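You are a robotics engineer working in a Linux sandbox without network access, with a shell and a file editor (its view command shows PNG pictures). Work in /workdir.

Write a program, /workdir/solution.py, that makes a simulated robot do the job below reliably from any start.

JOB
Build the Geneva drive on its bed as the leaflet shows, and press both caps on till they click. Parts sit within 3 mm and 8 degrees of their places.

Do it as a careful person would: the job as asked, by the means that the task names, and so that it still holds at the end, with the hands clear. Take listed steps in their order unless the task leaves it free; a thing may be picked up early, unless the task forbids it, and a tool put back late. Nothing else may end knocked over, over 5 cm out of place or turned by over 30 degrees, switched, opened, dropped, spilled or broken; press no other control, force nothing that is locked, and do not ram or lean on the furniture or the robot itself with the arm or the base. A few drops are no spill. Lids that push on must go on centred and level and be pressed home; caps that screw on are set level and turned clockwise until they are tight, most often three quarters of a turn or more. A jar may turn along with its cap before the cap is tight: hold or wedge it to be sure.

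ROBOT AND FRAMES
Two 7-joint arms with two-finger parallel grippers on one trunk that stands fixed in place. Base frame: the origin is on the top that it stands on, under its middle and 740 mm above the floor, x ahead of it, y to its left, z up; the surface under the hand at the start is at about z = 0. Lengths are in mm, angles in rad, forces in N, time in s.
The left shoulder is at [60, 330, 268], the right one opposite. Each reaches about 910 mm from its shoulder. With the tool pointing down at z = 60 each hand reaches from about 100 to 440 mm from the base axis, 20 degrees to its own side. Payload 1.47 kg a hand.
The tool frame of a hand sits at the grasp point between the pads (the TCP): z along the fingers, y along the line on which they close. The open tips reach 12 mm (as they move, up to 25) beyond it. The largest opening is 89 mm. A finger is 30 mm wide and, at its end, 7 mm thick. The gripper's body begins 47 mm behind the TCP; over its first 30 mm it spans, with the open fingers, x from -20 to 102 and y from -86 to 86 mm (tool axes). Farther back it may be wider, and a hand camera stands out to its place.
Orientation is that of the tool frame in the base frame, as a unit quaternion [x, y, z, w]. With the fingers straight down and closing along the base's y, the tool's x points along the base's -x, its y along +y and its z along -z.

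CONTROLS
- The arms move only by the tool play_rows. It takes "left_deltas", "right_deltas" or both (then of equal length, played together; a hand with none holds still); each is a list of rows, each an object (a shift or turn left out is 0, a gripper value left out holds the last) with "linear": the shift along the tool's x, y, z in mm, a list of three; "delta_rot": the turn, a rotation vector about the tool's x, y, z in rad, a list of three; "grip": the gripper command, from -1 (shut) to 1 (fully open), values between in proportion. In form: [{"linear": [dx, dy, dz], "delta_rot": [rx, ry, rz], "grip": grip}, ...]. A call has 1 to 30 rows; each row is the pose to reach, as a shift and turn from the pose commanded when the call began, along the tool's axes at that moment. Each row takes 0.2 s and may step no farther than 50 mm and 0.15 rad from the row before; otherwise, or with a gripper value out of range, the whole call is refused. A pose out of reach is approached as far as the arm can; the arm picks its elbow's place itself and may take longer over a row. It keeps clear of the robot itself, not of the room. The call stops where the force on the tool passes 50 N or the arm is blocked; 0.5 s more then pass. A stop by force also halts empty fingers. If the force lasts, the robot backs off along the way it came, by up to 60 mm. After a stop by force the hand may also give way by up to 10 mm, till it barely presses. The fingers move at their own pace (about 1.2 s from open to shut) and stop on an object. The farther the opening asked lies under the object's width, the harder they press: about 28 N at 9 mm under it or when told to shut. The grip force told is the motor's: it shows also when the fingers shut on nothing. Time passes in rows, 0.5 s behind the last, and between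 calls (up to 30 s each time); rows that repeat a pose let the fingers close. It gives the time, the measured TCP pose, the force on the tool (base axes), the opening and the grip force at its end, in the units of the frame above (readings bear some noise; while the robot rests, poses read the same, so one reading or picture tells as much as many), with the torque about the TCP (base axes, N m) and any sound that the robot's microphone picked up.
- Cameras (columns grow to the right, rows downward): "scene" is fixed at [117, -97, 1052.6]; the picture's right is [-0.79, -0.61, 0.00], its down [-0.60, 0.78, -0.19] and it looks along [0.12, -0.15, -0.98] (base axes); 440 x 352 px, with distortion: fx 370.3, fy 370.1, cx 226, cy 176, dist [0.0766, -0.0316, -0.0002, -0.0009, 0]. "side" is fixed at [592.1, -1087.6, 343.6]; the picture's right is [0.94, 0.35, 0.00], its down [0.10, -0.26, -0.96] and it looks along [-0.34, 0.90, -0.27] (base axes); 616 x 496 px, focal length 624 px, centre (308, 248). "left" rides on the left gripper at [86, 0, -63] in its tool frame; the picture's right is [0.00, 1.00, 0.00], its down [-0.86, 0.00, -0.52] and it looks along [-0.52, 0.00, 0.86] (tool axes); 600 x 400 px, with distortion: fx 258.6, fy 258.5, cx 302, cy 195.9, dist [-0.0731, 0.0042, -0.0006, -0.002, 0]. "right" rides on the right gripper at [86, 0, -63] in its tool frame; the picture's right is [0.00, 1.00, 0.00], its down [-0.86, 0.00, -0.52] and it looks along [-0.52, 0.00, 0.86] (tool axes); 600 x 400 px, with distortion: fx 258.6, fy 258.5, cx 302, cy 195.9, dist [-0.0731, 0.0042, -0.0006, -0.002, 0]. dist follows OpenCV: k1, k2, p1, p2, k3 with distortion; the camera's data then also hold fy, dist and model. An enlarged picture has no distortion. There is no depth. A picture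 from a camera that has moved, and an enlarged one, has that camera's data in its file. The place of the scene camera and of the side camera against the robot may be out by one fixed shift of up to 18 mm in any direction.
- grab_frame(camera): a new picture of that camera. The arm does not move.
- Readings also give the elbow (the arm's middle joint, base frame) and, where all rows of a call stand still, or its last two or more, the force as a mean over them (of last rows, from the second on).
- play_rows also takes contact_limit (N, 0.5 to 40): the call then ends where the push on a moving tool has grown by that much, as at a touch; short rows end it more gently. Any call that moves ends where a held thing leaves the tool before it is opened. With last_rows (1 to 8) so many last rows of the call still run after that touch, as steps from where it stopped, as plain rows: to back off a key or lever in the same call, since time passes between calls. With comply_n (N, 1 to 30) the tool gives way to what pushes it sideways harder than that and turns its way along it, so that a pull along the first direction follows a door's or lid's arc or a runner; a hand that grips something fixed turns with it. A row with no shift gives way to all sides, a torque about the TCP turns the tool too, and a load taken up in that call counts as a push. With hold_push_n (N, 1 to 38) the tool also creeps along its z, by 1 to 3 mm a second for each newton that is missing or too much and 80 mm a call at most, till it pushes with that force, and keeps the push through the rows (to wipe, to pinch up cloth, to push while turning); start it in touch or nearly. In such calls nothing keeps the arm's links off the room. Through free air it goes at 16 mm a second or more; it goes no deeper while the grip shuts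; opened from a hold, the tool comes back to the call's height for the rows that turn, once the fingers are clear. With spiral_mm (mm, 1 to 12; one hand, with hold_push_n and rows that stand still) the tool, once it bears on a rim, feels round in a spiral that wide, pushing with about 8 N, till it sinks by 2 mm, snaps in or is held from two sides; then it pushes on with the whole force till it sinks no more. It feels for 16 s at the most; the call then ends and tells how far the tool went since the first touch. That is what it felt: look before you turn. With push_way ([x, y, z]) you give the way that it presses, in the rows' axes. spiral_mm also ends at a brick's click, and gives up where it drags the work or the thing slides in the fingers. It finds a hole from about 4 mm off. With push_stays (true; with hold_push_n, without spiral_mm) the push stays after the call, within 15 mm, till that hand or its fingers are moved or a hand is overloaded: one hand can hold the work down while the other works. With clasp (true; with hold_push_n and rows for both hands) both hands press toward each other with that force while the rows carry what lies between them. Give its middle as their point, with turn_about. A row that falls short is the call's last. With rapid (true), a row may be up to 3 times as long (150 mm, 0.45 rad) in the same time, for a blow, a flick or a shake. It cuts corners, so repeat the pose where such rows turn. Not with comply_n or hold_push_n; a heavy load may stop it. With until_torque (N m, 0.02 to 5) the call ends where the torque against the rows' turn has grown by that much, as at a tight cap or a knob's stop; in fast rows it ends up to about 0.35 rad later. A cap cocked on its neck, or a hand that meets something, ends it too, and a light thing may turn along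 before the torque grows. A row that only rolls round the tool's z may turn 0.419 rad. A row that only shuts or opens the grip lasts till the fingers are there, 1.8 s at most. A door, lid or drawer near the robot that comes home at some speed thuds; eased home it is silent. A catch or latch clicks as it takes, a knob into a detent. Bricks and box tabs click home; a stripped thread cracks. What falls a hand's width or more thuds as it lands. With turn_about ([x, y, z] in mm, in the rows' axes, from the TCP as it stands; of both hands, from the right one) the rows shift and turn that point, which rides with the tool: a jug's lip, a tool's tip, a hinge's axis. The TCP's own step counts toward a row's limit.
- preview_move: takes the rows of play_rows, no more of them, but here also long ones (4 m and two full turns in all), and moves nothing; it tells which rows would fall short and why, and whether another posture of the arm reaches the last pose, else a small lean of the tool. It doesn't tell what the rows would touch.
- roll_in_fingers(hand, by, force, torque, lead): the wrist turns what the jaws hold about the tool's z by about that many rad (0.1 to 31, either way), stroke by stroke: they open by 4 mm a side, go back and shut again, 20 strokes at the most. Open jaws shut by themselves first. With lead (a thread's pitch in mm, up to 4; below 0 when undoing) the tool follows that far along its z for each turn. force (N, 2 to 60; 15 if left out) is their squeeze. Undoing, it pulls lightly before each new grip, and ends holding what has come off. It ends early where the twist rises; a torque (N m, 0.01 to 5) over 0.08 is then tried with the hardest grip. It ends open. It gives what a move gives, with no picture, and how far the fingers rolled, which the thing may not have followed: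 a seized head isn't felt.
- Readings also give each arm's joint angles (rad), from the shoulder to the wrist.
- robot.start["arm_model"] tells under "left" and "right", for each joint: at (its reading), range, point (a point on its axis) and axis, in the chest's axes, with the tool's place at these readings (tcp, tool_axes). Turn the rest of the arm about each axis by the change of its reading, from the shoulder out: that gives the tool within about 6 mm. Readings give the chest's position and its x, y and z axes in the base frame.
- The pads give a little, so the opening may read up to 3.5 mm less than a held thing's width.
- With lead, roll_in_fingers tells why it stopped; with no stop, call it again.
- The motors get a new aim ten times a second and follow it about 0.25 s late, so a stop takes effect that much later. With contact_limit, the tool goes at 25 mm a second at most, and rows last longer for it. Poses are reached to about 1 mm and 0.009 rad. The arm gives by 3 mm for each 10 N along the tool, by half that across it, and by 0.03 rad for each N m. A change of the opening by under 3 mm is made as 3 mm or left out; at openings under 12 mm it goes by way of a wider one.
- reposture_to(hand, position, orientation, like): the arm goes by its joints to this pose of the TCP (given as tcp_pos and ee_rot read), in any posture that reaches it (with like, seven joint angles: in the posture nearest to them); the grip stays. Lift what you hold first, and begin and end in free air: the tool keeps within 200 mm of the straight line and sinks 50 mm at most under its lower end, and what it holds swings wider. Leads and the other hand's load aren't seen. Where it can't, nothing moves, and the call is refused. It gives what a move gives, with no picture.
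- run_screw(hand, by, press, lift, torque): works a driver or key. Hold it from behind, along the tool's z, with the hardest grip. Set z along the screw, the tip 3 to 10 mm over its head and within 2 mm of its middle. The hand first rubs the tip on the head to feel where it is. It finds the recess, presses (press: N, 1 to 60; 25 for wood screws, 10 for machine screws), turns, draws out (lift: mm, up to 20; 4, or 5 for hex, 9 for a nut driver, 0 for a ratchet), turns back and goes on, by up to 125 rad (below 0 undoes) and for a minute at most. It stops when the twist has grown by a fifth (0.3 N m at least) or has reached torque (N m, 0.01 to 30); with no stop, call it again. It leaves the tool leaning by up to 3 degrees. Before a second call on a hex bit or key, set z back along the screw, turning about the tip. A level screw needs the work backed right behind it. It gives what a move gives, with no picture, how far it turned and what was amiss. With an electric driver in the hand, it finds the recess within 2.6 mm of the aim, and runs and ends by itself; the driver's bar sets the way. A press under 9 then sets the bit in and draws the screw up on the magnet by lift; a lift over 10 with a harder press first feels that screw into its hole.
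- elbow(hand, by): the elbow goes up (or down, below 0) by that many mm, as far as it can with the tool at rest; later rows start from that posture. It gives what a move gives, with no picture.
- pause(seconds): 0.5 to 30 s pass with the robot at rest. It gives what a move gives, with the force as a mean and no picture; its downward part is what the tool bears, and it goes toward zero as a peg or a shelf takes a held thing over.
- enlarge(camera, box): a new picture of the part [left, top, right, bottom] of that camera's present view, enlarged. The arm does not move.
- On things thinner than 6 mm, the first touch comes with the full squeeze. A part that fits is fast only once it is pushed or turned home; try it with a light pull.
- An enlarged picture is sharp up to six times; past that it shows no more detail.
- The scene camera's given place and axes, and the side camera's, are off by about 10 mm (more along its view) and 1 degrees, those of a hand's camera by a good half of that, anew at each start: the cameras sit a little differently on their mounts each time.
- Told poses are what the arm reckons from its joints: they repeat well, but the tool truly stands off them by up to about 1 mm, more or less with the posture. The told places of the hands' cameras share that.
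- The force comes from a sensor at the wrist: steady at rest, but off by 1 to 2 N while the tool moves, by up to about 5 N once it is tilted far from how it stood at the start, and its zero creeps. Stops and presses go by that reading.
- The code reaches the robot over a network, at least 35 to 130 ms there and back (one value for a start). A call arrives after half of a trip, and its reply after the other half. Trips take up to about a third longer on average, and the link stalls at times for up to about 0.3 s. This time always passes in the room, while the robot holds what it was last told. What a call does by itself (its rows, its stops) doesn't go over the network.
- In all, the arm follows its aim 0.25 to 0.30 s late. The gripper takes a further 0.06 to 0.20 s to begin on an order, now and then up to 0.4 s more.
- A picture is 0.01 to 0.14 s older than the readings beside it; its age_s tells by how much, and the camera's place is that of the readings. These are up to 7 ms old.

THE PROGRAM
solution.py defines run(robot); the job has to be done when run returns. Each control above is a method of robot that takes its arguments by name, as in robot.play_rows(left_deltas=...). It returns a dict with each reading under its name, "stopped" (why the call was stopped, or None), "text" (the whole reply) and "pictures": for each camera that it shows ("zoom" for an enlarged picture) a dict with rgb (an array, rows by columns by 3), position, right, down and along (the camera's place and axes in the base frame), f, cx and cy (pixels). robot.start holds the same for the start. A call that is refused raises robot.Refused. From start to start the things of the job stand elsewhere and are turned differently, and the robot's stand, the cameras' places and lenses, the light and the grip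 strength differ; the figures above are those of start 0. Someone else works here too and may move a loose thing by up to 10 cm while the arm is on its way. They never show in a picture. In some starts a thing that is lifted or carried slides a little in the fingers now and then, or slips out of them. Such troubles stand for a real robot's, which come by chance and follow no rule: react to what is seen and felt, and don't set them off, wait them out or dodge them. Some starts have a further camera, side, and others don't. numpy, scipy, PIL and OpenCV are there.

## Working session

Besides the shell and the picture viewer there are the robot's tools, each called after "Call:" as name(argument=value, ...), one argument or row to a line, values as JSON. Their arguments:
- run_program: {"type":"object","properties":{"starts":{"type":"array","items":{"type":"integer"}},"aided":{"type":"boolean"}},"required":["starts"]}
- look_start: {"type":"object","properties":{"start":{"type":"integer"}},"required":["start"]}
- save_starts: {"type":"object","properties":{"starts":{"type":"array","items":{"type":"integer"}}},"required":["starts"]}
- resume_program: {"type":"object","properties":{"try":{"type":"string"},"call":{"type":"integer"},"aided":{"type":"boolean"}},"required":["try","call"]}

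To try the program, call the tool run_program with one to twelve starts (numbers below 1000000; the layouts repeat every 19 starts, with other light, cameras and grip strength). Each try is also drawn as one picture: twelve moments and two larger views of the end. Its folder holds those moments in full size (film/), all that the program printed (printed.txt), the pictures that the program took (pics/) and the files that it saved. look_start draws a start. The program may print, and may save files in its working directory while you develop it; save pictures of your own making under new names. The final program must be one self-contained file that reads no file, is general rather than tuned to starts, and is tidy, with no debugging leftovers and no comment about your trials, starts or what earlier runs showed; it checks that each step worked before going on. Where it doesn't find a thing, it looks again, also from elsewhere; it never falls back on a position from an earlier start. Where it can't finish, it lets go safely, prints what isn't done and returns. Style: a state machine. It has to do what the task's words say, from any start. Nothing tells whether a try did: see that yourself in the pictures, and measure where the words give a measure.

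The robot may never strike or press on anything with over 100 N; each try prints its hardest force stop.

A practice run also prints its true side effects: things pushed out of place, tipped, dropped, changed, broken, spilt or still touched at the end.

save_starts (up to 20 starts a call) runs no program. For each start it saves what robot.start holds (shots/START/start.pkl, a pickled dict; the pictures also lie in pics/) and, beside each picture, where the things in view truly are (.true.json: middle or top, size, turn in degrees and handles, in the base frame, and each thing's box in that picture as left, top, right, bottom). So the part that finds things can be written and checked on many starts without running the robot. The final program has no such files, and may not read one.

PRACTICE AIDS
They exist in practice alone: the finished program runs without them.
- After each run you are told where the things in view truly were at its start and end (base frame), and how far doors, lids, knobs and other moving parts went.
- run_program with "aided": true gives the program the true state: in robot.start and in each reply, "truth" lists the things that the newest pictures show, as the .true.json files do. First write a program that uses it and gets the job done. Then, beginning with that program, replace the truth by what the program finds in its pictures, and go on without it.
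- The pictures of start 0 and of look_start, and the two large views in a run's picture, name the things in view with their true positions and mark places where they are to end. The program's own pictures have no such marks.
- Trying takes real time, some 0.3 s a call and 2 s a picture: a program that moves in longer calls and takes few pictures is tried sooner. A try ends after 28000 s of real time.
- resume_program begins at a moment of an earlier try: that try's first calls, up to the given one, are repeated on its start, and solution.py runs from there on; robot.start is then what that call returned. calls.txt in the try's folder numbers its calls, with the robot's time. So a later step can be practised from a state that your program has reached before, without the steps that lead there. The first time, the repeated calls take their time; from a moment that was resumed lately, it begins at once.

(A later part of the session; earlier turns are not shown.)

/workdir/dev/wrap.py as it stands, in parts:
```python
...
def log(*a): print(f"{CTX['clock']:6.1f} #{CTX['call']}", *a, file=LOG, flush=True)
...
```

```bash
cd /workdir; cat > dev/l.sh <<'E'
#!/bin/sh
# dev/l.sh RUN FROM TO : compact log between clock times
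awk -v a=$2 -v b=$3 '$1>=a && $1<=b' /workdir/runs/$1*/log.txt | sed -e 's/  */ /g' -e 's/\[ /[/g' -e "s/'//g" -e 's/contact_limit/lim/' -e 's/stopped in row/stop/' -e 's/(\(left\|right\) hand)//' -e 's/ [0-9.]*s$//' -e 's/ T \[[^]]*\]//' | cut -c1-${4:-200}
E
chmod +x dev/l.sh; dev/l.sh 015_start18 100 460 | grep -v "play . [0-9]* \[[^]]*\] p .* o [0-9.]* *$" | grep -v "^[^#]*#[0-9]* \(CHOOSE\|RELEASE\|GRASP\|CARRY\|INSERT\|CHECK\)" | grep -v "lim: 5} p [^r]*$" | cut -c1-175
```

```text
 103.2 #57 fit12 bed 0.72 n=994 moved [0.1 -0. 0.1] [-0.1 -0.1 0. ] err [0.6 -0.3 2.3] 0.1 tilt 0
 103.2 #58 fit13 short collar 0.83 n=258 moved [0.1 0.3 -0.3] [0.3 0.2 -0.4] err [-0.2 -0. 0.6] 0.0 tilt 0
 103.2 #58 APPROACH tall collar left pick [594.6 -3.6 0. ] place [483.5 -2.6]
 106.0 #60 fit14 tall collar 0.74 n=389 moved [-1.7 0.9 0.7] [0.4 0.4 -0.6] err [-0.8 -0.6 0.2] 0.0 tilt 0
 111.7 #63 fit15 tall collar 0.74 n=556 moved [-0.3 0.4 0. ] [0.1 -0.4 -0.2] err [-1.1 -0.2 0.2] 0.0 tilt 0
 118.4 #68 fit16 bed 0.68 n=697 moved [-0.4 -0.2 -0.5] [-0.1 -0.2 -0.1] err [0.2 -0.5 1.8] 0.0 tilt 0
 118.4 #69 fit17 tall collar 0.79 n=503 moved [-1.2 -0.3 -1. ] [0.1 0.3 0.7] err [-1.1 0.6 0.2] 0.0 tilt 1
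 119.6 #70 play l 1 [1. -0.9 9.5] p [418.8 5.2 117.8] F [-0.1 0.2 -0.3] o 25.6 rel [0.4 -0.4 73. ] [0. 0.2 0.3]
 120.6 #71 play l 1 [-0.5 0.4 9. ] {lim: 5} p [417.2 5.6 108.4] F [-0.2 0.1 -0.4] o 25.6 rel [-0.8 0.4 63.6] [-0.2 -0.2 -0.4]
 123.7 #72 play l 12 [-0.1 0. 11.6] {comply_n: 1, lim: 14} p [416.8 5.7 96.7] F [0.8 -0.3 -0.6] o 25.6 rel [-1.1 0.6 51.9] [-0.2 -0.2 -0.4]
 125.9 #73 play l 8 [-0.2 0.1 38.9] {comply_n: 1, lim: 12} p [417. 5.5 58.2] F [1. -0.5 -0.7] o 25.6 rel [-1.1 0.5 13.4] [0.3 -0. -0.3]
 129.9 #74 play l 17 [0. 0.1 16.4] {comply_n: 1, lim: 5} p [417. 5.5 44.4] F [1. -0.6 0.7] o 25.6 stop 17 : LIMIT; the commanded pose now lies on the rows line, as far along a
 131.3 #75 play l 2 [0. -0. 0.] p [417. 5.5 44.4] F [0.2 0. 0. ] o 37.2 rel [-1.1 0.5 -0.4] [0.3 -0. -0.3]
 134.8 #78 fit18 bed 0.70 n=822 moved [0.1 0.1 0.1] [-0.1 -0.1 0. ] err [0.3 -0.4 1.8] 0.0 tilt 0
 134.8 #79 fit19 tall collar 0.83 n=335 moved [-0. -0.1 0.2] [0.4 0.4 -2.2] err [-0.5 -0.5 0.1] 0.0 tilt 0
 134.8 #79 APPROACH crank wheel left pick [318.8 -54.8 0. ] place [434.1 48.6]
 138.7 #81 fit20 crank wheel 0.74 n=1151 moved [-2.1 0.9 1.1] [-0. -0.1 3.7] err [-0.7 0.1 0.6] 0.3 tilt 0
 145.1 #84 fit21 crank wheel 0.70 n=1029 moved [0. 0.3 -0.3] [0.1 -0.1 -0.6] err [-0.6 0.3 0.3] -0.3 tilt 0
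 154.3 #89 fit22 bed 0.84 n=382 moved [0.7 -0.2 1.4] [0.1 -0. -0.1] err [1. -0.6 3.2] -0.1 tilt 0
 154.3 #90 fit23 crank wheel 0.67 n=1100 moved [-0.5 -0.5 -0.2] [-0. -0.2 0.6] err [0.2 -0.6 1.4] 0.2 tilt 0
 155.7 #91 play l 1 [0.1 -1. 9.1] p [348. 5. 134.8] F [0.7 0. -1.9] o 23.9 rel [-0.4 0.2 65. ] [-0.2 -0.2 0.3]
 156.7 #92 play l 1 [0.6 -0.1 9. ] {lim: 5} p [348.4 5.1 125.5] F [-0.2 -0.3 -1.3] o 23.9 rel [-0.3 -0.1 55.7] [0.1 0.2 -0.2]
 159.8 #93 play l 12 [0.1 -0. 11.7] {comply_n: 1, lim: 14} p [348.5 5.3 113.9] F [0.2 0.1 -2.1] o 23.9 rel [-0.3 -0.2 44.1] [0.1 0.2 -0.2]
 161.8 #94 play l 7 [0.3 -0.1 31.1] {comply_n: 1, lim: 12} p [347.9 5. 82.6] F [-0.1 -0.3 -1.7] o 23.9 rel [-0.8 0.1 12.8] [0.1 0.1 -0.2]
 165.7 #95 play l 16 [0.1 -0. 15.8] {comply_n: 1, lim: 5} p [348.3 4.6 69. ] F [-0.6 0.5 1.9] o 23.9 rel [-0.3 0.5 -0.8] [0.1 -0. -0.2]
 167.5 #96 play l 2 [0. 0. 0.] p [348.1 4.8 69.1] F [0. -0.2 -0.3] o 35.3 rel [-0.6 0.3 -0.7] [0.1 0.2 -0.2]
 171.0 #99 fit24 bed 0.82 n=669 moved [0.1 0. -0.3] [0.1 0. 0.1] err [1.1 -0.6 2.9] -0.0 tilt 0
 171.0 #100 fit25 crank wheel 0.63 n=1418 moved [-0.1 0.1 -0.4] [-0.1 0.1 -0.2] err [0.2 -0.5 0.4] -0.2 tilt 0
 171.0 #100 APPROACH roller left pick [512.2 -4.1 0. ] place [412.3 51.9]
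 174.5 #102 fit26 roller 0.74 n=191 moved [-1.3 0. -0.3] [0.2 0.1 0.6] err [-0.3 -0.3 -0.3] 0.0 tilt 0
 180.2 #105 fit27 roller 0.78 n=274 moved [-0.9 0.8 -0.1] [0.4 0.2 -3.8] err [-1.2 0.5 -0.4] 0.0 tilt 0
 188.0 #110 fit28 bed 0.81 n=617 moved [-0.4 0.1 -0.2] [-0. 0.2 0. ] err [0.6 -0.5 2.7] -0.0 tilt 0
 188.0 #111 fit29 crank wheel 0.67 n=1279 moved [0.2 -0. -0.1] [-0.1 -0.1 -0. ] err [0. -0.5 0.6] -0.3 tilt 0
 188.0 #112 fit30 roller 0.69 n=243 moved [-0.8 -1. -0.6] [-0.2 0.5 0.1] err [-1.9 -1.1 -0.8] 0.0 tilt 1
 189.3 #113 play l 1 [0.7 -0.6 10. ] p [313.1 5.5 118.3] F [0.3 0.1 -0.1] o 12.0 rel [-0.3 0.1 57.5] [-0.3 -0. 0.1]
 191.7 #114 play l 3 [-0.6 0.2 42.5] {lim: 5} p [313.8 5.4 75.6] F [-0.1 0.2 0.2] o 12.0 rel [0.4 0.2 14.8] [-0.3 -0. 0.2]
 194.7 #115 play l 12 [-0.2 0. 11.8] {comply_n: 1, lim: 14} p [315.1 4. 69. ] F [-0.5 0.9 9.6] o 12.0 rel [1.5 1.5 8.2] [0.2 0.3 -0.1]
 206.7 #116 play l 3 [0. 0. 0.] {hold_push_n: 8, spiral_mm: 4} p [310.4 5.4 56.8] F [0.1 0.5 7.2] o 12.0 stop 3 : it sank and bears again, or is held from two sides {the left 
 207.6 #117 play l 1 [0. -0. -1.] {comply_n: 1, lim: 5} p [310.5 5.2 57.9] F [0.3 0.1 -0.3] o 12.0 rel [-2.5 -0. -2.9] [0.2 -0.7 1.1]
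 209.0 #118 play l 2 [0. 0. 0.] p [310.5 5.3 57.8] F [0.2 0. -0.1] o 22.9 rel [-2.5 -0.1 -3. ] [0.2 -0.7 1.1]
 212.5 #121 fit31 bed 0.82 n=668 moved [0.1 -0. -0.1] [0. 0. 0.] err [0.8 -0.6 2.6] -0.0 tilt 0
 212.5 #122 fit32 roller 0.66 n=163 moved [-0.5 0.5 -1.5] [-0. 0.1 -0.3] err [-0.4 -0.9 -0.4] 0.0 tilt 0
 212.5 #122 APPROACH star wheel left pick [584.3 16.8 0. ] place [483.9 -2.7]
 216.0 #124 fit33 star wheel 0.77 n=1458 moved [-1. -2.8 1.2] [0.1 -0.1 0.3] err [-0.1 0. 1.2] 0.4 tilt 0
 222.7 #127 fit34 star wheel 0.69 n=1444 moved [-0.4 -0.3 -0.7] [0.2 0. 0.1] err [-0.6 -0.3 0.6] 0.5 tilt 0
 229.7 #132 fit35 bed 0.70 n=525 moved [-0.5 -0.5 -0.5] [0.2 -0.3 0.2] err [0.2 -1.1 2. ] 0.1 tilt 0
 229.7 #133 fit36 star wheel 0.71 n=1648 moved [-0. -0.5 0.2] [-0.3 -0.3 -0. ] err [-0.5 -0.3 0.9] -0.3 tilt 0
 231.0 #134 play l 1 [0.6 0.8 11.3] p [417.1 4.3 122.3] F [0. 0.2 -5.1] o 27.9 rel [-0.1 0.2 56.1] [-0.2 -0.3 0. ]
 232.0 #135 play l 1 [0.3 -0.1 9.1] {lim: 5} p [417.1 4.3 113.4] F [0.3 -0.2 -5.1] o 27.9 rel [-0.6 0.1 47.2] [0.5 0.2 0. ]
 235.2 #136 play l 13 [0.2 0.1 12.2] {comply_n: 1, lim: 14} p [417.8 4.5 100.8] F [0.6 0. -5.1] o 27.9 rel [-0.2 -0.5 34.6] [0.3 0.1 0.1]
 236.9 #137 play l 5 [0.3 0.2 21.6] {comply_n: 1, lim: 12} p [417.8 4.7 79.9] F [0.8 -0.6 -4.9] o 27.9 rel [-0.3 -0.8 13.7] [0.4 -0. 0. ]
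 240.8 #138 play l 17 [0.2 0.2 16.7] {comply_n: 1, lim: 5} p [417.9 4.6 66.4] F [1.3 0. -5.1] o 27.9 stop 17 : LIMIT; the commanded pose now lies on the rows line, as far alon
 242.6 #139 play l 2 [-0. 0. 0.] p [418. 4.4 66.3] F [0.2 0.3 -0.9] o 38.9 rel [0.1 -0.7 0.1] [0.4 -0. 0.1]
 245.9 #142 fit37 bed 0.72 n=711 moved [-0.2 0.3 0.1] [-0.2 -0.1 -0.1] err [0.1 -0.8 2.1] 0.1 tilt 0
 245.9 #143 fit38 star wheel 0.73 n=1976 moved [0.7 -0. 0.8] [-0.1 0.1 0. ] err [-0.1 -0.8 1.5] 0.1 tilt 0
 245.9 #143 APPROACH handle left pick [662.9 -28.7 0. ] place [434.4 48.5]
 248.9 #145 fit39 handle 0.82 n=569 moved [-2. 1.5 0.3] [0.4 -0.2 -0.4] err [-0.1 0.2 0.3] 0.4 tilt 0
 255.1 #148 fit40 handle 0.74 n=667 moved [-0.1 0.5 0.3] [-0.1 -0.1 -0. ] err [-0.2 0.8 0.6] 0.4 tilt 0
 263.4 #153 fit41 bed 0.86 n=594 moved [1.1 0.1 0.8] [-0. 0.1 -0.2] err [1.1 -0.7 2.9] -0.1 tilt 0
 263.4 #154 fit42 crank wheel 0.65 n=1066 moved [0.1 0.1 -0.2] [0. 0.2 -0.8] err [0.6 -0.6 0.5] -0.1 tilt 0
 263.4 #155 fit43 handle 0.73 n=679 moved [0.3 -0.5 0.1] [0. -0.1 -0.6] err [-0.6 -1. 0.7] 0.1 tilt 1
 264.9 #156 play l 1 [1.1 -0.6 9.3] p [349.6 4.8 116.6] F [0. 0.1 -0.7] o 31.9 rel [1.1 0.4 32.7] [-0.3 -0.2 0.2]
 266.3 #157 play l 2 [-1.1 -0.4 19.7] {lim: 5} p [348. 5. 96.6] F [0.2 0.4 -0.6] o 31.9 rel [-0.5 0.1 12.7] [-0.1 -0.1 -0.4]
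 269.3 #158 play l 12 [-0. -0. 11.7] {comply_n: 1, lim: 14} p [348. 4.8 84.9] F [0.7 -0.3 0.1] o 31.9 rel [-0.7 0. 1. ] [0.6 0.2 -0.4]
 270.9 #159 play l 4 [0. 0. 4.] {comply_n: 1, lim: 5} p [348.1 4.7 83.4] F [0.4 -0.2 0.6] o 31.9 stop 4 : LIMIT; the commanded pose now lies on the rows line, as far along as 
 272.4 #160 play l 2 [0. 0. 0.] p [348.1 4.7 83.3] F [0.2 0.1 0.1] o 43.3 rel [-0.6 0.2 -0.6] [0.5 0.2 -0.4]
 275.6 #163 fit44 bed 0.82 n=630 moved [0.1 0.1 0.1] [0. 0.1 0.1] err [1.2 -0.6 3. ] -0.0 tilt 0
 275.6 #164 fit45 handle 0.73 n=661 moved [-1.5 -0.1 -1.6] [0.2 -0.5 -0.3] err [-0.8 -0.4 -0.5] -0.3 tilt 1
 275.6 #164 APPROACH dial left pick [387.3 -18.8 0. ] place [484.2 27.3]
 278.5 #166 fit46 dial 0.69 n=635 moved [-0.6 -2.1 1. ] [0.4 0.3 -2.3] err [0.3 -0.1 1. ] -0.2 tilt 0
 285.7 #169 fit47 dial 0.67 n=876 moved [-0.6 -0.1 -0. ] [-0.3 -0.5 -0.1] err [-0.3 -0.2 1. ] -0.3 tilt 0
 292.8 #174 fit48 bed 0.68 n=540 moved [-0.7 0.1 -0.7] [-0.1 0.2 -0.1] err [0.6 -0.5 2.2] -0.1 tilt 0
 292.8 #175 fit49 star wheel 0.73 n=1625 moved [0.4 -0.2 0.6] [-0. -0.1 0.2] err [0.2 -0.8 1.3] 0.2 tilt 0
 292.8 #176 fit50 dial 0.57 n=883 moved [-0.2 0.1 -0.2] [-0.1 0.1 0.1] err [-0.2 -0.1 1.1] -0.1 tilt 0
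 294.1 #177 play l 1 [0.4 -0.5 9.4] p [418.3 4.9 133.8] F [0.4 0.2 -0.4] o 50.0 rel [0. -0.8 52. ] [0.3 0.2 0.2]
 296.4 #178 play l 3 [0.5 0.7 39. ] {lim: 5} p [417.7 4.4 93.7] F [0.4 0. -0.6] o 50.0 rel [-0.2 0.1 11.9] [-0.3 -0.1 0.2]
 299.2 #179 play l 11 [0.1 -0.1 10.9] {comply_n: 1, lim: 14} p [417.4 4.9 83.3] F [1. -0.2 -0.8] o 50.0 rel [-0.6 -0.3 1.5] [-0.4 -0. 0.2]
 300.8 #180 play l 5 [0. -0.1 4.5] {comply_n: 1, lim: 5} p [417.3 4.7 81.2] F [0.7 0.1 2.9] o 50.0 rel [-0.6 -0.1 -0.6] [-0.3 -0.2 0.2]
 302.3 #181 play l 2 [0. 0. 0.] p [416.9 5.1 79.2] F [0.6 0.2 0.5] o 60.9 rel [-1.3 -0.4 -2.6] [-0.2 0.2 0.2]
 305.1 #184 fit51 bed 0.72 n=662 moved [-0. -0. -0.3] [0. -0.3 -0. ] err [0.5 -0.5 1.9] -0.1 tilt 0
 305.1 #185 fit52 dial 0.70 n=753 moved [-0.3 -0. 0. ] [0. 0.1 0.2] err [0.8 -0.9 1.1] 0.4 tilt 0
 305.1 #185 APPROACH pointer left pick [324.8 9.3 0. ] place [538.1 37.2]
 307.6 #187 fit53 pointer 0.59 n=333 moved [0.5 -1. 1.1] [0.2 0.1 -2.2] err [0.7 -0.6 0.6] -0.2 tilt 0
 314.2 #190 fit54 pointer 0.77 n=330 moved [-1.2 -0.1 -0.9] [0.2 0.1 -0.1] err [-0.5 -0.7 -0.3] -0.3 tilt 0
 321.5 #195 fit55 bed 0.73 n=626 moved [-0. 0.5 0.4] [0.1 -0.1 0. ] err [0.5 -0. 2.3] -0.1 tilt 0
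 321.5 #196 fit56 pointer 0.74 n=431 moved [-1.1 0.1 -0.6] [0.3 0.4 -0.5] err [-1.6 -1. 0. ] -1.1 tilt 1
 322.6 #197 play l 1 [0.3 -1.4 9.3] p [487.9 5.6 167.8] F [0.2 0.1 -0.7] o 12.0 rel [-1.4 -0.7 91.4] [0.3 0.2 0.2]
 326.2 #198 play l 5 [0.2 0.1 73.4] {lim: 5} p [490. 5.1 94.6] F [0.1 0.3 -0.6] o 12.0 rel [0.9 0.6 18.2] [-0.4 -0.1 0.1]
 329.7 #199 play l 13 [-0.2 -0.2 12.2] {comply_n: 1, lim: 14} p [490.5 4.4 89.7] F [-2.9 2.6 11.9] o 12.0 rel [1.3 0.9 13.3] [-0. 0.1 0.1]
 334.8 #200 play l 3 [0. 0. 0.] {hold_push_n: 8, spiral_mm: 4} p [487.3 6.9 74.6] F [-0.8 0.8 6. ] o 12.0 stop 3 : it sank and bears again, or is held from two sides {the left
 335.8 #201 play l 2 [-0. -0.1 1.2] {comply_n: 1, lim: 5} p [487.3 6.8 74.6] F [-0.5 0.5 2.4] o 12.0 rel [-1.3 1. -1.8] [-2.4 -0.5 -0.6]
 337.0 #202 play l 2 [0. 0. -0.] p [487.2 6.9 73.4] F [0.2 -0. 0.1] o 23.1 rel [-1.4 0.9 -3. ] [-2.4 -0.5 -0.6]
 341.1 #205 fit57 bed 0.75 n=771 moved [-0.1 -0.3 -0.1] [0.1 -0.1 -0. ] err [0.4 -0.3 2.2] -0.1 tilt 0
 341.1 #206 fit58 pointer 0.68 n=427 moved [2. -0.1 3.7] [-0.3 0.3 0.8] err [1.9 -0.5 4.3] 0.7 tilt 0
 341.1 #206 APPROACH cap left pick [727.5 -0.6 11.5] place [430.9 49. ]
 344.4 #208 fit59 cap 0.75 n=173 moved [-2.2 -1. -0.4] [-0.1 -0. -4.9] err [-0.2 0. -0.9] 0.0 tilt 0
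 351.1 #211 fit60 cap 0.78 n=311 moved [-0.4 -0.1 0.6] [0.2 0.3 0.7] err [-0.6 -0.1 -0.4] 0.0 tilt 0
 359.1 #216 fit61 bed 0.73 n=570 moved [0.1 0.3 0.3] [-0.2 0.5 -0.1] err [0.5 -0. 2.5] -0.1 tilt 0
 359.1 #217 fit62 cap 0.74 n=307 moved [-0.8 -0.1 -0.9] [0.3 0.4 -0.1] err [-0.6 -0.7 -0.2] 0.0 tilt 1
 360.3 #218 play l 1 [-0.1 0. 7.4] p [343.4 4.5 140.1] F [0. 0. -0.3] o 19.9 rel [-0.1 0.7 41.3] [0.2 0.1 -0.1]
 362.1 #219 play l 2 [-6. -0.8 28.2] {lim: 5} p [343.2 5.5 111.1] F [0.5 0. -0.3] o 19.9 rel [-0.2 -0. 12.3] [-0.3 -0.1 -0.1]
 365.1 #220 play l 12 [-2.4 -0.1 11. ] {comply_n: 1, lim: 14} p [342.9 5.2 103.3] F [-1.4 0.6 5.9] o 19.9 rel [-0.4 0.4 4.5] [-0.5 -0.2 -0.2]
 373.3 #221 play l 3 [0. 0. -0.] {hold_push_n: 8, spiral_mm: 4} p [341.7 5.1 98.3] F [-1.5 0.7 7.4] o 19.9 stop 3 : it sank and bears again, or is held from two sides {the lef
 374.5 #222 play l 3 [-0.6 -0. 2.5] {comply_n: 1, lim: 5} p [341.7 4.7 98.3] F [0.5 0.1 0.7] o 19.9 stop 3 : LIMIT; the commanded pose now lies on the rows line, as far along 
 375.7 #223 play l 2 [0. 0. 0.] p [341.7 4.7 98.3] F [0.5 0. -0.1] o 31.3 rel [-1.1 0.6 -0.4] [-0.1 -1.3 0.5]
 377.0 #224 PRESS cap 
 381.5 #227 play l 6 [0.1 -0. 11.9] {lim: 3} p [347.5 5.3 107.5] F [0.5 0.2 0.5] o 0.0 stop 6 : LIMIT; the commanded pose now lies on the rows line, as far along as the tool g
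 383.7 #228 play l 8 [-0. -0. 0.] {hold_push_n: 10} p [347.8 5.2 107.3] F [-1.4 3.2 9.4] o 0.0 
 386.0 #229 play l 8 [-0. 0. 0.] {hold_push_n: 20} p [348. 4.9 106.8] F [-4.6 6.6 19.2] o 0.0 
 388.2 #230 play l 8 [0. 0. 0.] {hold_push_n: 30} p [348. 4.5 106.3] F [-8.2 10.8 29. ] o 0.0 {heard: snap} 
 390.5 #231 play l 8 [0. 0. 0.] {hold_push_n: 38} p [348. 4.3 106.2] F [-11.7 12.7 37.3] o 0.0 
 394.0 #234 fit63 bed 0.86 n=573 moved [0.5 -0.4 0.3] [0.1 -0.3 0.1] err [1.1 -0.4 2.8] -0.1 tilt 0
 394.0 #235 fit64 cap 0.78 n=264 moved [-0.8 -0.1 -0.8] [-0.2 0.9 0.1] err [-0.6 -0.6 0.4] 0.0 tilt 0
 394.0 #235 APPROACH cap left pick [664.8 8.2 0. ] place [484. -2.8]
 397.4 #237 fit65 cap 0.79 n=176 moved [-2. 0.4 -0.4] [0.1 0.2 -0.6] err [-0.5 0.2 -0.9] 0.0 tilt 0
 403.5 #240 fit66 cap 0.79 n=290 moved [-0.7 -0. 0. ] [-0.2 0.5 -4.9] err [-1.1 0.2 -0.8] 0.0 tilt 0
 410.4 #245 fit67 bed 0.74 n=542 moved [-0.7 -0.3 -0.6] [0. -0.2 0.2] err [0.3 -0.8 2.2] 0.1 tilt 0
 410.4 #246 fit68 cap 0.73 n=258 moved [-1. -0.1 -0.5] [1. -0.1 0.4] err [-1.5 0.5 -0.7] 0.0 tilt 1
 411.6 #247 play l 1 [-0.1 0.1 9.7] p [417.7 5.6 137.2] F [0.5 0.2 -0.1] o 19.9 rel [-0.5 -0.5 41.6] [-0.1 0.2 -0. ]
 413.4 #248 play l 2 [0.1 0.4 29.1] {lim: 5} p [417.6 4.4 108. ] F [0.3 0.3 -0.1] o 19.9 rel [0.4 0.4 12.4] [-0.1 -0.2 -0.2]
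 416.6 #249 play l 12 [-0.2 -0. 11.4] {comply_n: 1, lim: 14} p [417.6 4.8 100.6] F [-1.1 2.6 8.1] o 19.9 rel [-0.1 0.1 5. ] [0.2 0.1 -0.1]
 420.0 #250 play l 3 [0. -0. 0.] {hold_push_n: 8, spiral_mm: 4} p [416.8 6. 95.7] F [-0.8 1.9 6.6] o 19.9 stop 3 : it sank and bears again, or is held from two sides {the left
 421.4 #251 play l 4 [-0.1 -0. 3.1] {comply_n: 1, lim: 5} p [416.8 6. 95.8] F [0.4 0. 2.5] o 19.9 stop 4 : LIMIT; the commanded pose now lies on the rows line, as far along as
 422.9 #252 play l 2 [0. 0. 0.] p [416.7 6.1 94.7] F [0.3 0. 0.6] o 31.3 rel [-0.9 -0.2 -0.9] [-0.9 -0.7 -0.1]
 424.1 #253 PRESS cap 
 428.8 #256 play l 7 [-0. -0.5 12.3] {lim: 3} p [417.6 4.3 107.6] F [0.2 0.1 0.6] o 0.0 stop 7 : LIMIT; the commanded pose now lies on the rows line, as far along as the tool 
 431.0 #257 play l 8 [0. 0. 0.] {hold_push_n: 10} p [417.7 4. 107.3] F [-2.1 2.9 9.4] o 0.0 
 433.3 #258 play l 8 [-0. -0. 0.] {hold_push_n: 20} p [417.5 4.1 106.2] F [-6.2 5.6 19. ] o 0.0 {heard: snap} 
 435.5 #259 play l 8 [0. 0. 0.] {hold_push_n: 30} p [417.6 3.9 106.1] F [-10.8 10.3 29. ] o 0.0 
 437.8 #260 play l 8 [0. -0. 0.] {hold_push_n: 38} p [417.7 3.8 106. ] F [-13.5 11.8 37.3] o 0.0 
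 441.2 #263 fit69 bed 0.78 n=579 moved [-0.6 -0.2 0.3] [-0. -0.1 -0. ] err [-0.2 -1. 2.4] 0.1 tilt 0
 441.2 #264 fit70 cap 0.72 n=237 moved [0.3 0.9 -0.6] [0.3 -0.1 -3.1] err [-1. -0.2 0.4] 0.0 tilt 0
 441.2 #264 FINISH 
 454.4 #267 repo l 0 p [60.7 749.5 510.3] F [0.4 -0.1 -0.3] o 88.8 
 454.4 #267 END 22.963721603
```

View /workdir/runs/015_start18/film.png

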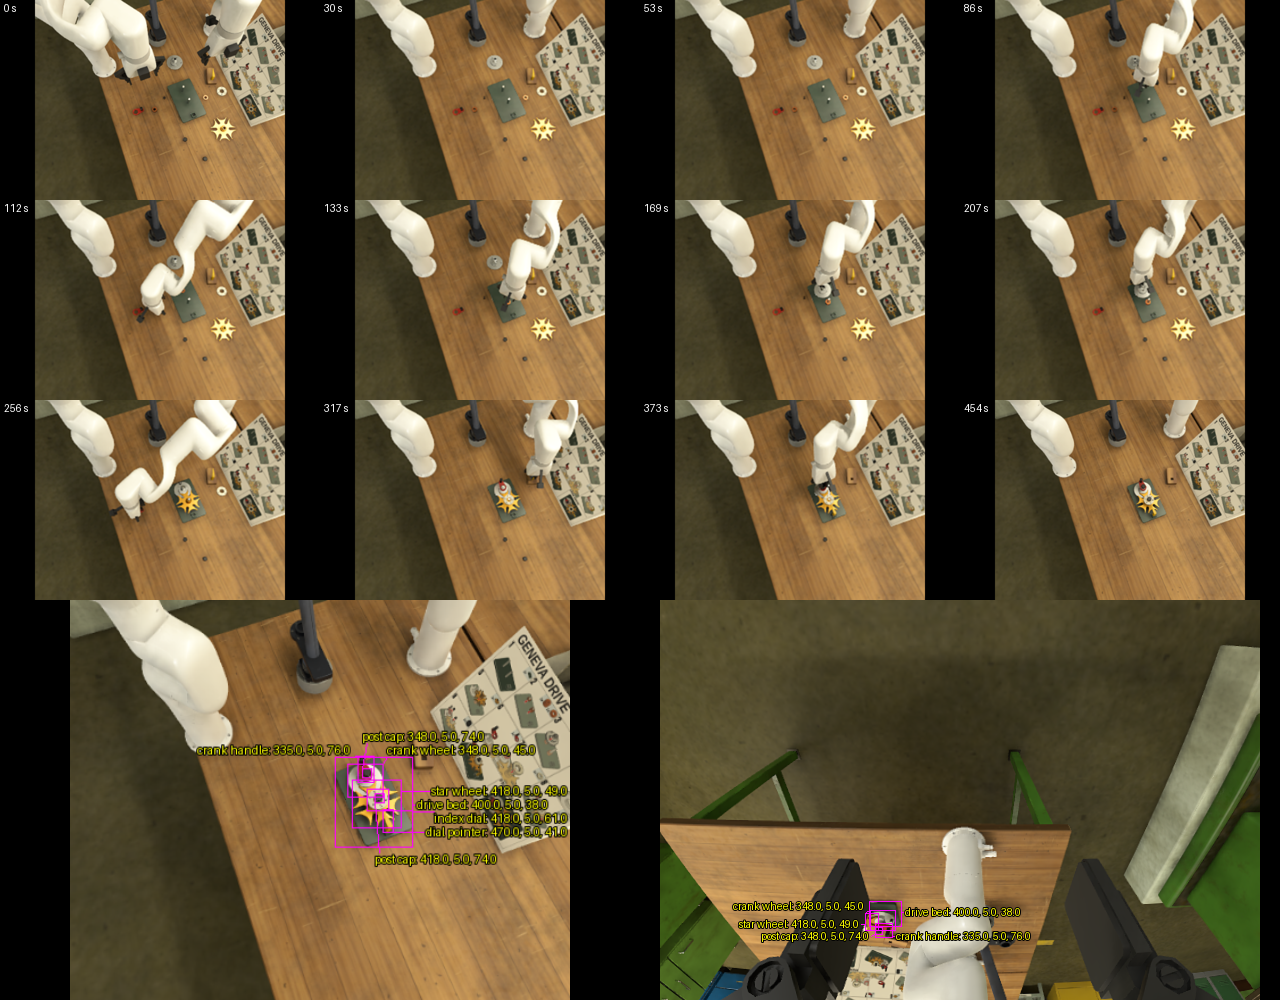

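```bash
cd /workdir
dev/l.sh 015_start9 195 250 | cut -c1-170; echo; dev/l.sh 015_start0 168 250 | grep "fit\|rel" | cut -c1-170; echo;  dev/l.sh 015_start10 185 250 | cut -c1-170; ls runs/015_start9/fit*.jpg | tail -1;  ls runs/015_start0/fit*.jpg | tail -1
```

```text
 198.7 #112 play l 18 [299.9 370.6 312.1] p [367.2 -191.1 202.2] F [0.1 0. 0. ] o 88.9 
 198.7 #113 fit27 bed 0.73 n=853 moved [1.2 -2.7 3.2] [-0.3 -0.5 0.3] err [3.4 -2.7 4.9] -0.5 tilt 0
 202.9 #114 play l 12 [-32.3 -48.9 3.2] p [424.5 -198.9 198.6] F [-0.5 -0.2 0.3] o 88.9 
 202.9 #115 fit28 bed 0.70 n=1155 moved [1.2 5.7 3.5] [-0. 0.1 0.1] err [4.7 2.7 5. ] -0.4 tilt 0
 206.5 #116 play l 12 [-39.8 -52. -0.4] p [444.9 -136.2 198.8] F [-0.3 -0.2 -0.1] o 88.9 
 206.5 #117 fit29 bed 0.70 n=734 moved [-4.5 2.1 3.7] [0.3 0.2 -0.2] err [0.1 4.7 5.2] -0.6 tilt 0
 206.5 #117 mount [4.7 -1.4 3.4] [-0.1 -0.1 0.4] misfit 0.56 err [0.7 0.6 1.5] -0.9 tilt 0
 206.5 #117 CHOOSE roller 
 206.5 #117 APPROACH roller left pick [580.5 -2.3 0. ] place [599.7 -78.8]
 211.3 #118 play l 16 [-229. 10.7 83.3] p [232.5 -224. 116. ] F [0. -0.4 0.1] o 88.9 
 211.3 #119 fit30 roller 0.77 n=196 moved [-1.4 -1.9 -0.6] [0.3 0.1 1. ] err [-0.3 0. -0.6] 0.0 tilt 0
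 211.3 #119 GRASP roller 
 212.9 #120 play l 1 [2.2 1.3 0.4] p [232.3 -225.8 115.1] F [-0.3 -0.3 0.2] o 22.7 
 217.2 #121 play l 8 [0.4 0.7 88.1] {lim: 5} p [231. -225.8 27.2] F [-0.2 -0.4 -0.1] o 22.7 
 217.2 #122 fit31 roller 0.84 n=278 moved [-0.3 0.5 -0.4] [0.4 0.3 3. ] err [-0.6 0.6 -0.9] 0.0 tilt 0
 218.4 #123 play l 1 [0.1 -0.5 0.5] p [232.2 -225.9 26.2] F [-0.3 -0.2 -0.2] o 22.7 
 219.9 #124 play l 2 [0. 0. 0.] p [232.2 -226. 26.3] F [-0.3 -0.4 0. ] o 11.9 
 222.0 #125 play l 7 [-0.1 -0. -88.9] p [232.2 -225.8 115.1] F [-0.1 -0.3 -0.4] o 11.9 
 222.0 #125 CARRY roller 
 225.1 #126 play l 12 [7. -94.7 -10.8] p [325.1 -208.5 126.3] F [-0.4 0. 0.1] o 11.9 
 225.1 #127 fit32 bed 0.77 n=572 moved [-0.2 -0.4 0.2] [-0.2 -0.4 -0.1] err [0.5 0.2 1.7] -1.0 tilt 0
 225.1 #128 fit33 crank wheel 0.76 n=1082 moved [0.8 0.7 -0. ] [0.2 0.1 0.1] err [0.1 1.2 -0.6] -0.4 tilt 0
 225.1 #129 fit34 roller 0.74 n=233 moved [0.3 1.7 -0.9] [0.7 -0.8 0. ] err [0.9 2.3 -1.8] 0.0 tilt 1
 225.1 #129 INSERT roller 
 226.7 #130 play l 1 [-0.6 -0.5 9.9] p [326.1 -208.9 116.5] F [-0.1 -0.3 0. ] o 11.9 rel [-0.2 -0.3 57.6] [0.1 -0.2 0.1]
 229.1 #131 play l 3 [-0.8 0.7 42.6] {lim: 5} p [325.7 -208.6 74. ] F [-0.3 -0.3 -0.2] o 11.9 rel [0.1 0.3 15.1] [0.2 0.2 0.1]
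 232.4 #132 play l 13 [-0.3 0.1 12.1] {comply_n: 1, lim: 14} p [325.8 -210.2 68.2] F [-0.6 0.3 9.4] o 11.9 rel [0.9 -1.3 9.3] [-0.2 -0. -0. ]
 241.2 #133 play l 3 [-0. -0. 0.] {hold_push_n: 8, spiral_mm: 4} p [327.1 -206.5 56.3] F [-0.7 -0.6 7.1] o 11.9 stop 3 : it sank and bears again, or is held from two side
 242.2 #134 play l 1 [-0. 0. 0.4] {comply_n: 1, lim: 5} p [327.1 -206.5 56.3] F [-0.5 -0.5 0.8] o 11.9 rel [-1.8 1.2 -2.6] [-0.5 1. 0.1]
 242.2 #134 RELEASE roller 
 243.7 #135 play l 2 [-0. 0. 0.] p [327.4 -206.7 56.4] F [0.1 -0.9 1.9] o 22.7 rel [-2. 0.8 -2.5] [-0.5 0.9 0.1]
 245.2 #136 play l 4 [2.4 -0.4 -57.5] p [327.5 -206. 113.7] F [-0.1 -0.4 -0.1] o 23.0 
 245.2 #136 CHECK roller 
 247.3 #137 play l 2 [-0. 0. 0.] p [327.4 -206.2 113.7] F [-0.2 -0.4 -0.1] o 88.9 
 247.3 #138 fit35 bed 0.77 n=880 moved [-0.1 -0.1 0. ] [-0. 0.3 0.1] err [0.4 0.2 1.7] -0.9 tilt 0
 247.3 #139 fit36 roller 0.33 n=183 moved [-0.1 -0.1 -0.5] [0.1 0. -1.8] err [0.2 -0.3 -0.3] 0.0 tilt 0
 247.3 #139 !! Trouble the roller is not seen in its place
 247.3 #139 RECOVER roller 
 247.3 #139 END 17.095490521

 168.6 #102 play r 7 [0.1 0. 31.1] {comply_n: 1, lim: 12} p [351.6 -290.5 81.5] F [-0.1 0.5 -1.9] o 24.0 rel [-0.3 0.1 12.5] [0.1 0.1 -0.1]
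 172.5 #103 play r 16 [0.1 0. 15.5] {comply_n: 1, lim: 5} p [351.6 -290.5 68.6] F [-0.3 0.2 -1.9] o 24.0 stop 16 : LIMIT; the commanded pose now lies on the rows line, as
 173.9 #104 play r 2 [0. 0. -0.] p [351.6 -290.5 68.6] F [-0.3 0.2 -0.5] o 34.5 rel [-0.3 0.1 -0.4] [0.1 0.1 -0.1]
 177.2 #107 fit29 bed 0.73 n=1152 moved [-0.1 -0.3 -0.3] [-0.2 -0.1 -0. ] err [3.8 0.1 1.3] 2.8 tilt 0
 177.2 #108 fit30 crank wheel 0.79 n=1495 moved [-0.2 -0.1 -0.6] [-0.3 0.2 -0.3] err [1.8 1.7 -1.3] 3.6 tilt 0
 180.9 #110 fit31 roller 0.83 n=188 moved [6.2 4.1 -0.1] [-0.2 0.2 1.4] err [-2.1 2.7 -0.1] 0.0 tilt 0
 186.5 #113 fit32 roller 0.88 n=262 moved [-0.6 0.1 -0.5] [-0.2 0.4 -0.8] err [-2.7 2.8 -0.7] 0.0 tilt 0
 193.2 #118 fit33 bed 0.80 n=485 moved [-2.5 -1.8 0.2] [-0.3 -0.3 0.1] err [1.3 -1.7 1.5] 3.0 tilt 0
 193.2 #119 fit34 crank wheel 0.73 n=1041 moved [-0.5 -0.7 -0.4] [-0.3 -0.2 -0.2] err [-1.1 -0.5 -1. ] 3.5 tilt 0
 193.2 #120 fit35 roller 0.38 n=157 moved [-1.8 2.3 0.2] [0.3 -0. 0.3] err [-1.6 1.1 -0.6] 0.0 tilt 1
 194.3 #121 play r 1 [-3.4 -2.2 9.1] p [368.6 -260.1 115.7] F [-0.4 0.1 0.2] o 12.0 rel [0.3 -1.2 57.9] [0.2 0. 0.1]
 196.6 #122 play r 3 [-0.6 0.7 42.9] {lim: 5} p [369.5 -260.9 73.2] F [-0.5 0.3 0.2] o 12.0 rel [0.1 -0.1 15.3] [0.2 0.2 0.1]
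 216.5 #124 play r 3 [0. 0. -0.] {hold_push_n: 8, spiral_mm: 4} p [370.6 -260.6 67.2] F [-0.4 -0.1 7.8] o 12.0 {the right tool went since the first touch: [-0.4, 0.3, -2.

 187.3 #108 play l 16 [-117.2 -296.8 16.3] p [730.7 63. 119.7] F [-0.2 0.4 0. ] o 88.9 
 187.3 #109 fit30 roller 0.88 n=193 moved [-6.7 -15.8 -0.1] [-0.1 0.2 -1.7] err [1.5 -0. -0.1] 0.0 tilt 0
 187.3 #109 CHOOSE roller 
 187.3 #109 APPROACH roller left pick [735.9 6.2 11.3] place [422.7 -73.5]
 189.4 #110 play l 3 [-2. 15.8 0.4] p [725.5 48.7 119.3] F [0. 0.3 0.3] o 88.9 
 189.4 #111 fit31 roller 0.86 n=195 moved [-0.7 0.3 -0.2] [-0. 0.2 2.5] err [0.8 0.3 -0.3] 0.0 tilt 0
 189.4 #111 GRASP roller 
 190.5 #112 play l 1 [-1.2 0.3 0.1] p [723.5 48. 118.7] F [-0.3 0.2 0.2] o 50.8 
 194.8 #113 play l 8 [-3.3 -0.9 90. ] {lim: 5} p [737.5 45.5 29.4] F [0. 0.4 0.2] o 23.1 
 194.8 #114 fit32 roller 0.82 n=297 moved [0. -0.1 0.1] [-0.2 0.2 -3. ] err [0.8 0.2 -0.1] 0.0 tilt 0
 195.9 #115 play l 1 [0.6 0.9 -0.5] p [738.2 44.1 30. ] F [-0.3 0.2 0.4] o 23.1 
 197.3 #116 play l 2 [0. 0. 0.] p [738.2 44.2 31. ] F [-0.3 0.2 0.3] o 11.9 
 199.6 #117 play l 8 [3.4 0. -90. ] p [724.1 48.4 118.8] F [0. 0.1 -0.1] o 11.9 
 199.6 #117 CARRY roller 
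 202.8 #118 play l 14 [-307.2 50.4 -69.9] p [418.6 87.6 128.9] F [0.1 0. -0.1] o 2.1 stop 13 : the held thing left the tool {heard: thud} 
 202.8 #118 !! Trouble stop 13 : the held thing left the tool; the commanded pose is now the measured one
 202.8 #118 RECOVER roller 
 202.8 #118 END 16.609440499
runs/015_start9/fit036.jpg
runs/015_start0/fit035.jpg
```

```bash
cd /workdir; dev/l.sh 015_start0 0 168 | grep "fit\|mount\|stock\|^[^#]*#[0-9]* [A-Z]\{5\}" | grep -v "CHOOSE\|GRASP\|RELEASE" | cut -c1-150;  dev/l.sh 015_start0 196 250 | cut -c1-250; python3 - <<'E'
import cv2, numpy as np
L=[('015_start9',34),('015_start9',36),('015_start0',29),('015_start0',33),('015_start0',34),('015_start0',35)]
ims=[cv2.resize(cv2.imread(f'runs/{d}/fit{n:03d}.jpg'),(600,400)) for d,n in L]
cv2.imwrite('v/m.jpg',np.vstack([np.hstack(ims[:3]),np.hstack(ims[3:])]))
E
```

```text
 0.0 #0 SURVEY 
 18.9 #14 stock1 bed [3. 10.6 1.5] -2.4
 18.9 #14 CALIBRATE 
 29.0 #19 fit2 bed 0.79 n=727 moved [-9.7 -8.4 -5.4] [0.2 -0.2 2.3] err [-6.7 2.2 -3.9] -0.0 tilt 0
 32.1 #21 fit3 bed 0.69 n=876 moved [2.5 -8.2 -4.5] [0.5 -0.4 -0.4] err [-4.1 -5.8 -3. ] -0.4 tilt 0
 35.3 #23 fit4 bed 0.81 n=778 moved [6.9 -0.4 -4.7] [0.4 -0.3 0.5] err [3.1 -5.9 -3.2] 0.1 tilt 0
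 35.3 #23 mount [-13.3 -2. -5.9] [-0.3 1.8 -2.3] misfit 1.27 err [-0.3 -0.5 1.5] 2.8 tilt 0
 35.3 #23 SURVEY 
 45.6 #35 fit5 bed 0.79 n=615 moved [5.2 9.6 -7.4] [1. -0.9 -3.9] err [4.9 9. -5.9] -1.1 tilt 0
 45.6 #35 stock6 short collar [271. -211. 0.] 0.0; tall collar [-305. 206.8 -0.5] 0.0; crank wheel [-14.6 -8.3 -0.5] 1.1; roller [-8.3 -1.4 0. ] 0.0; 
 45.6 #35 APPROACH short collar right pick [457.5 -49.5 0. ] place [292.8 4.7]
 63.0 #39 fit7 short collar 0.42 n=370 moved [6.8 -2.4 1.6] [0.1 0.3 -0.6] err [277.8 -213.3 1.6] 0.0 tilt 0
 63.0 #39 fit8 tall collar 0.78 n=393 moved [10.4 -2.7 -0.6] [-0.3 0.7 0.1] err [0.4 3.3 -1.1] 0.0 tilt 0
 63.0 #39 APPROACH short collar right pick [467. -4.9 0. ] place [292.8 4.7]
 67.7 #41 fit9 short collar 0.76 n=373 moved [20.6 11.1 -0.4] [-0.5 -0. 0.5] err [-3.4 0.8 -0.4] 0.0 tilt 0
 67.7 #41 fit10 tall collar 0.50 n=389 moved [20.1 13.2 -4.6] [0.6 0.2 -2.9] err [-284.9 220. -5.1] 0.0 tilt 0
 67.7 #41 APPROACH short collar right pick [482.1 -2.2 -0.5] place [292.8 4.7]
 69.4 #43 fit11 short collar 0.77 n=354 moved [0.7 -1.3 -0.2] [-0.4 -0. -0.3] err [-2.7 -0.4 -0.6] 0.0 tilt 0
 69.4 #43 fit12 tall collar 0.45 n=378 moved [1.2 3.3 -1.7] [0.2 -0. 0.6] err [-283.2 221.1 -2.5] 0.0 tilt 0
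 75.1 #46 fit13 short collar 0.78 n=523 moved [-0.7 0.4 0.5] [0.4 -0.2 0.7] err [-3.5 0. -0.1] 0.0 tilt 0
 79.5 #49 CARRY short collar 
 83.3 #51 fit14 bed 0.71 n=690 moved [1.8 1.5 0.2] [-0.2 -0. 0.1] err [1.5 1. 1.7] 2.8 tilt 0
 83.3 #52 fit15 short collar 0.76 n=433 moved [-1.3 2.9 -1.2] [-0.1 0.2 -0.6] err [-1.4 2.7 -0.5] 0.0 tilt 1
 83.3 #52 INSERT short collar 
 97.5 #59 CHECK short collar 
 99.3 #61 fit16 bed 0.68 n=838 moved [-0.4 -0. -0.1] [-0. 0. 0.] err [1.2 1. 1.6] 2.8 tilt 0
 99.3 #62 fit17 short collar 0.83 n=229 moved [-0.5 -0.9 -0.2] [-0.1 0.1 0.6] err [-1.3 2.7 -0.3] 0.0 tilt 0
 99.3 #62 APPROACH tall collar right pick [460.2 -18.6 10.7] place [254.5 -89.6]
 105.0 #64 fit18 tall collar 0.77 n=374 moved [-1.3 -1.1 -0.2] [-0.4 0. 2.4] err [-0.9 2.2 -1.3] 0.0 tilt 0
 110.7 #67 fit19 tall collar 0.85 n=576 moved [-0.3 1. 0.2] [-0.4 -0.2 0.9] err [-1.2 3.2 -1.1] 0.0 tilt 0
 115.3 #70 CARRY tall collar 
 119.4 #72 fit20 bed 0.79 n=614 moved [-0.1 -0.9 -0.9] [0.4 0.7 0.1] err [1.1 0.1 0.7] 2.9 tilt 0
 119.4 #73 fit21 tall collar 0.88 n=466 moved [3.4 -0.4 -4.2] [-0.2 0.8 -0.9] err [3.5 0.2 -0.8] 0.0 tilt 1
 119.4 #73 INSERT tall collar 
 133.3 #80 CHECK tall collar 
 135.1 #82 fit22 bed 0.80 n=782 moved [0.1 0.2 -0.1] [0.1 0.1 -0. ] err [1.2 0.3 0.6] 2.9 tilt 0
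 135.1 #83 fit23 tall collar 0.92 n=293 moved [-0.7 -0.3 0.3] [0.2 0.1 0.8] err [2.2 0.5 -1.1] 0.0 tilt 0
 135.1 #83 APPROACH crank wheel right pick [331.6 46.4 0. ] place [294.8 -55.3]
 142.7 #86 fit24 crank wheel 0.82 n=1149 moved [12.5 6.9 -0.6] [0.1 -0.4 2. ] err [-2.1 -1.4 -1.1] 3.1 tilt 0
 142.7 #86 APPROACH crank wheel right pick [342. 50. -0.1] place [294.8 -55.3]
 145.1 #88 fit25 crank wheel 0.81 n=1228 moved [0.6 -1. -0.1] [-0. 0. 0.] err [-1.5 -2.4 -1.2] 3.1 tilt 0
 150.8 #91 fit26 crank wheel 0.75 n=1073 moved [-0.8 0.2 0.1] [-0.1 -0.1 -0. ] err [-2.3 -2.2 -1.2] 3.1 tilt 0
 155.5 #94 CARRY crank wheel 
 161.6 #97 fit27 bed 0.67 n=848 moved [2.7 0.1 1. ] [-0.1 -0.5 -0. ] err [4. 0.4 1.6] 2.9 tilt 0
 161.6 #98 fit28 crank wheel 0.80 n=1076 moved [2.2 2.7 0.2] [0.1 0.1 -0.1] err [2.4 2.3 -0.5] 3.2 tilt 1
 161.6 #98 INSERT crank wheel 
 196.6 #122 play r 3 [-0.6 0.7 42.9] {lim: 5} p [369.5 -260.9 73.2] F [-0.5 0.3 0.2] o 12.0 rel [0.1 -0.1 15.3] [0.2 0.2 0.1]
 199.3 #123 play r 13 [-0.1 -0.1 12.3] {comply_n: 1, lim: 14} p [370. -261. 69.5] F [-0.4 0.4 1. ] o 12.0 stop 11 : LIMIT; the commanded pose now lies on the rows line, as far along as the tool got re
 216.5 #124 play r 3 [0. 0. -0.] {hold_push_n: 8, spiral_mm: 4} p [370.6 -260.6 67.2] F [-0.4 -0.1 7.8] o 12.0 {the right tool went since the first touch: [-0.4, 0.3, -2.0]} rel [1. 1. 9.4] [0.1 -0.6 
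 217.8 #125 play r 13 [-0.1 -0.2 12.4] {comply_n: 1, lim: 5} p [370.2 -260.5 67.3] F [-0.9 0.2 1.5] o 12.0 stop 4 : LIMIT; the commanded pose now lies on the rows line, as far along as the tool got re
 217.8 #125 !! Trouble the roller stops 9.5 mm short
 217.8 #125 RECOVER roller 
 217.8 #125 END 18.417176603
```

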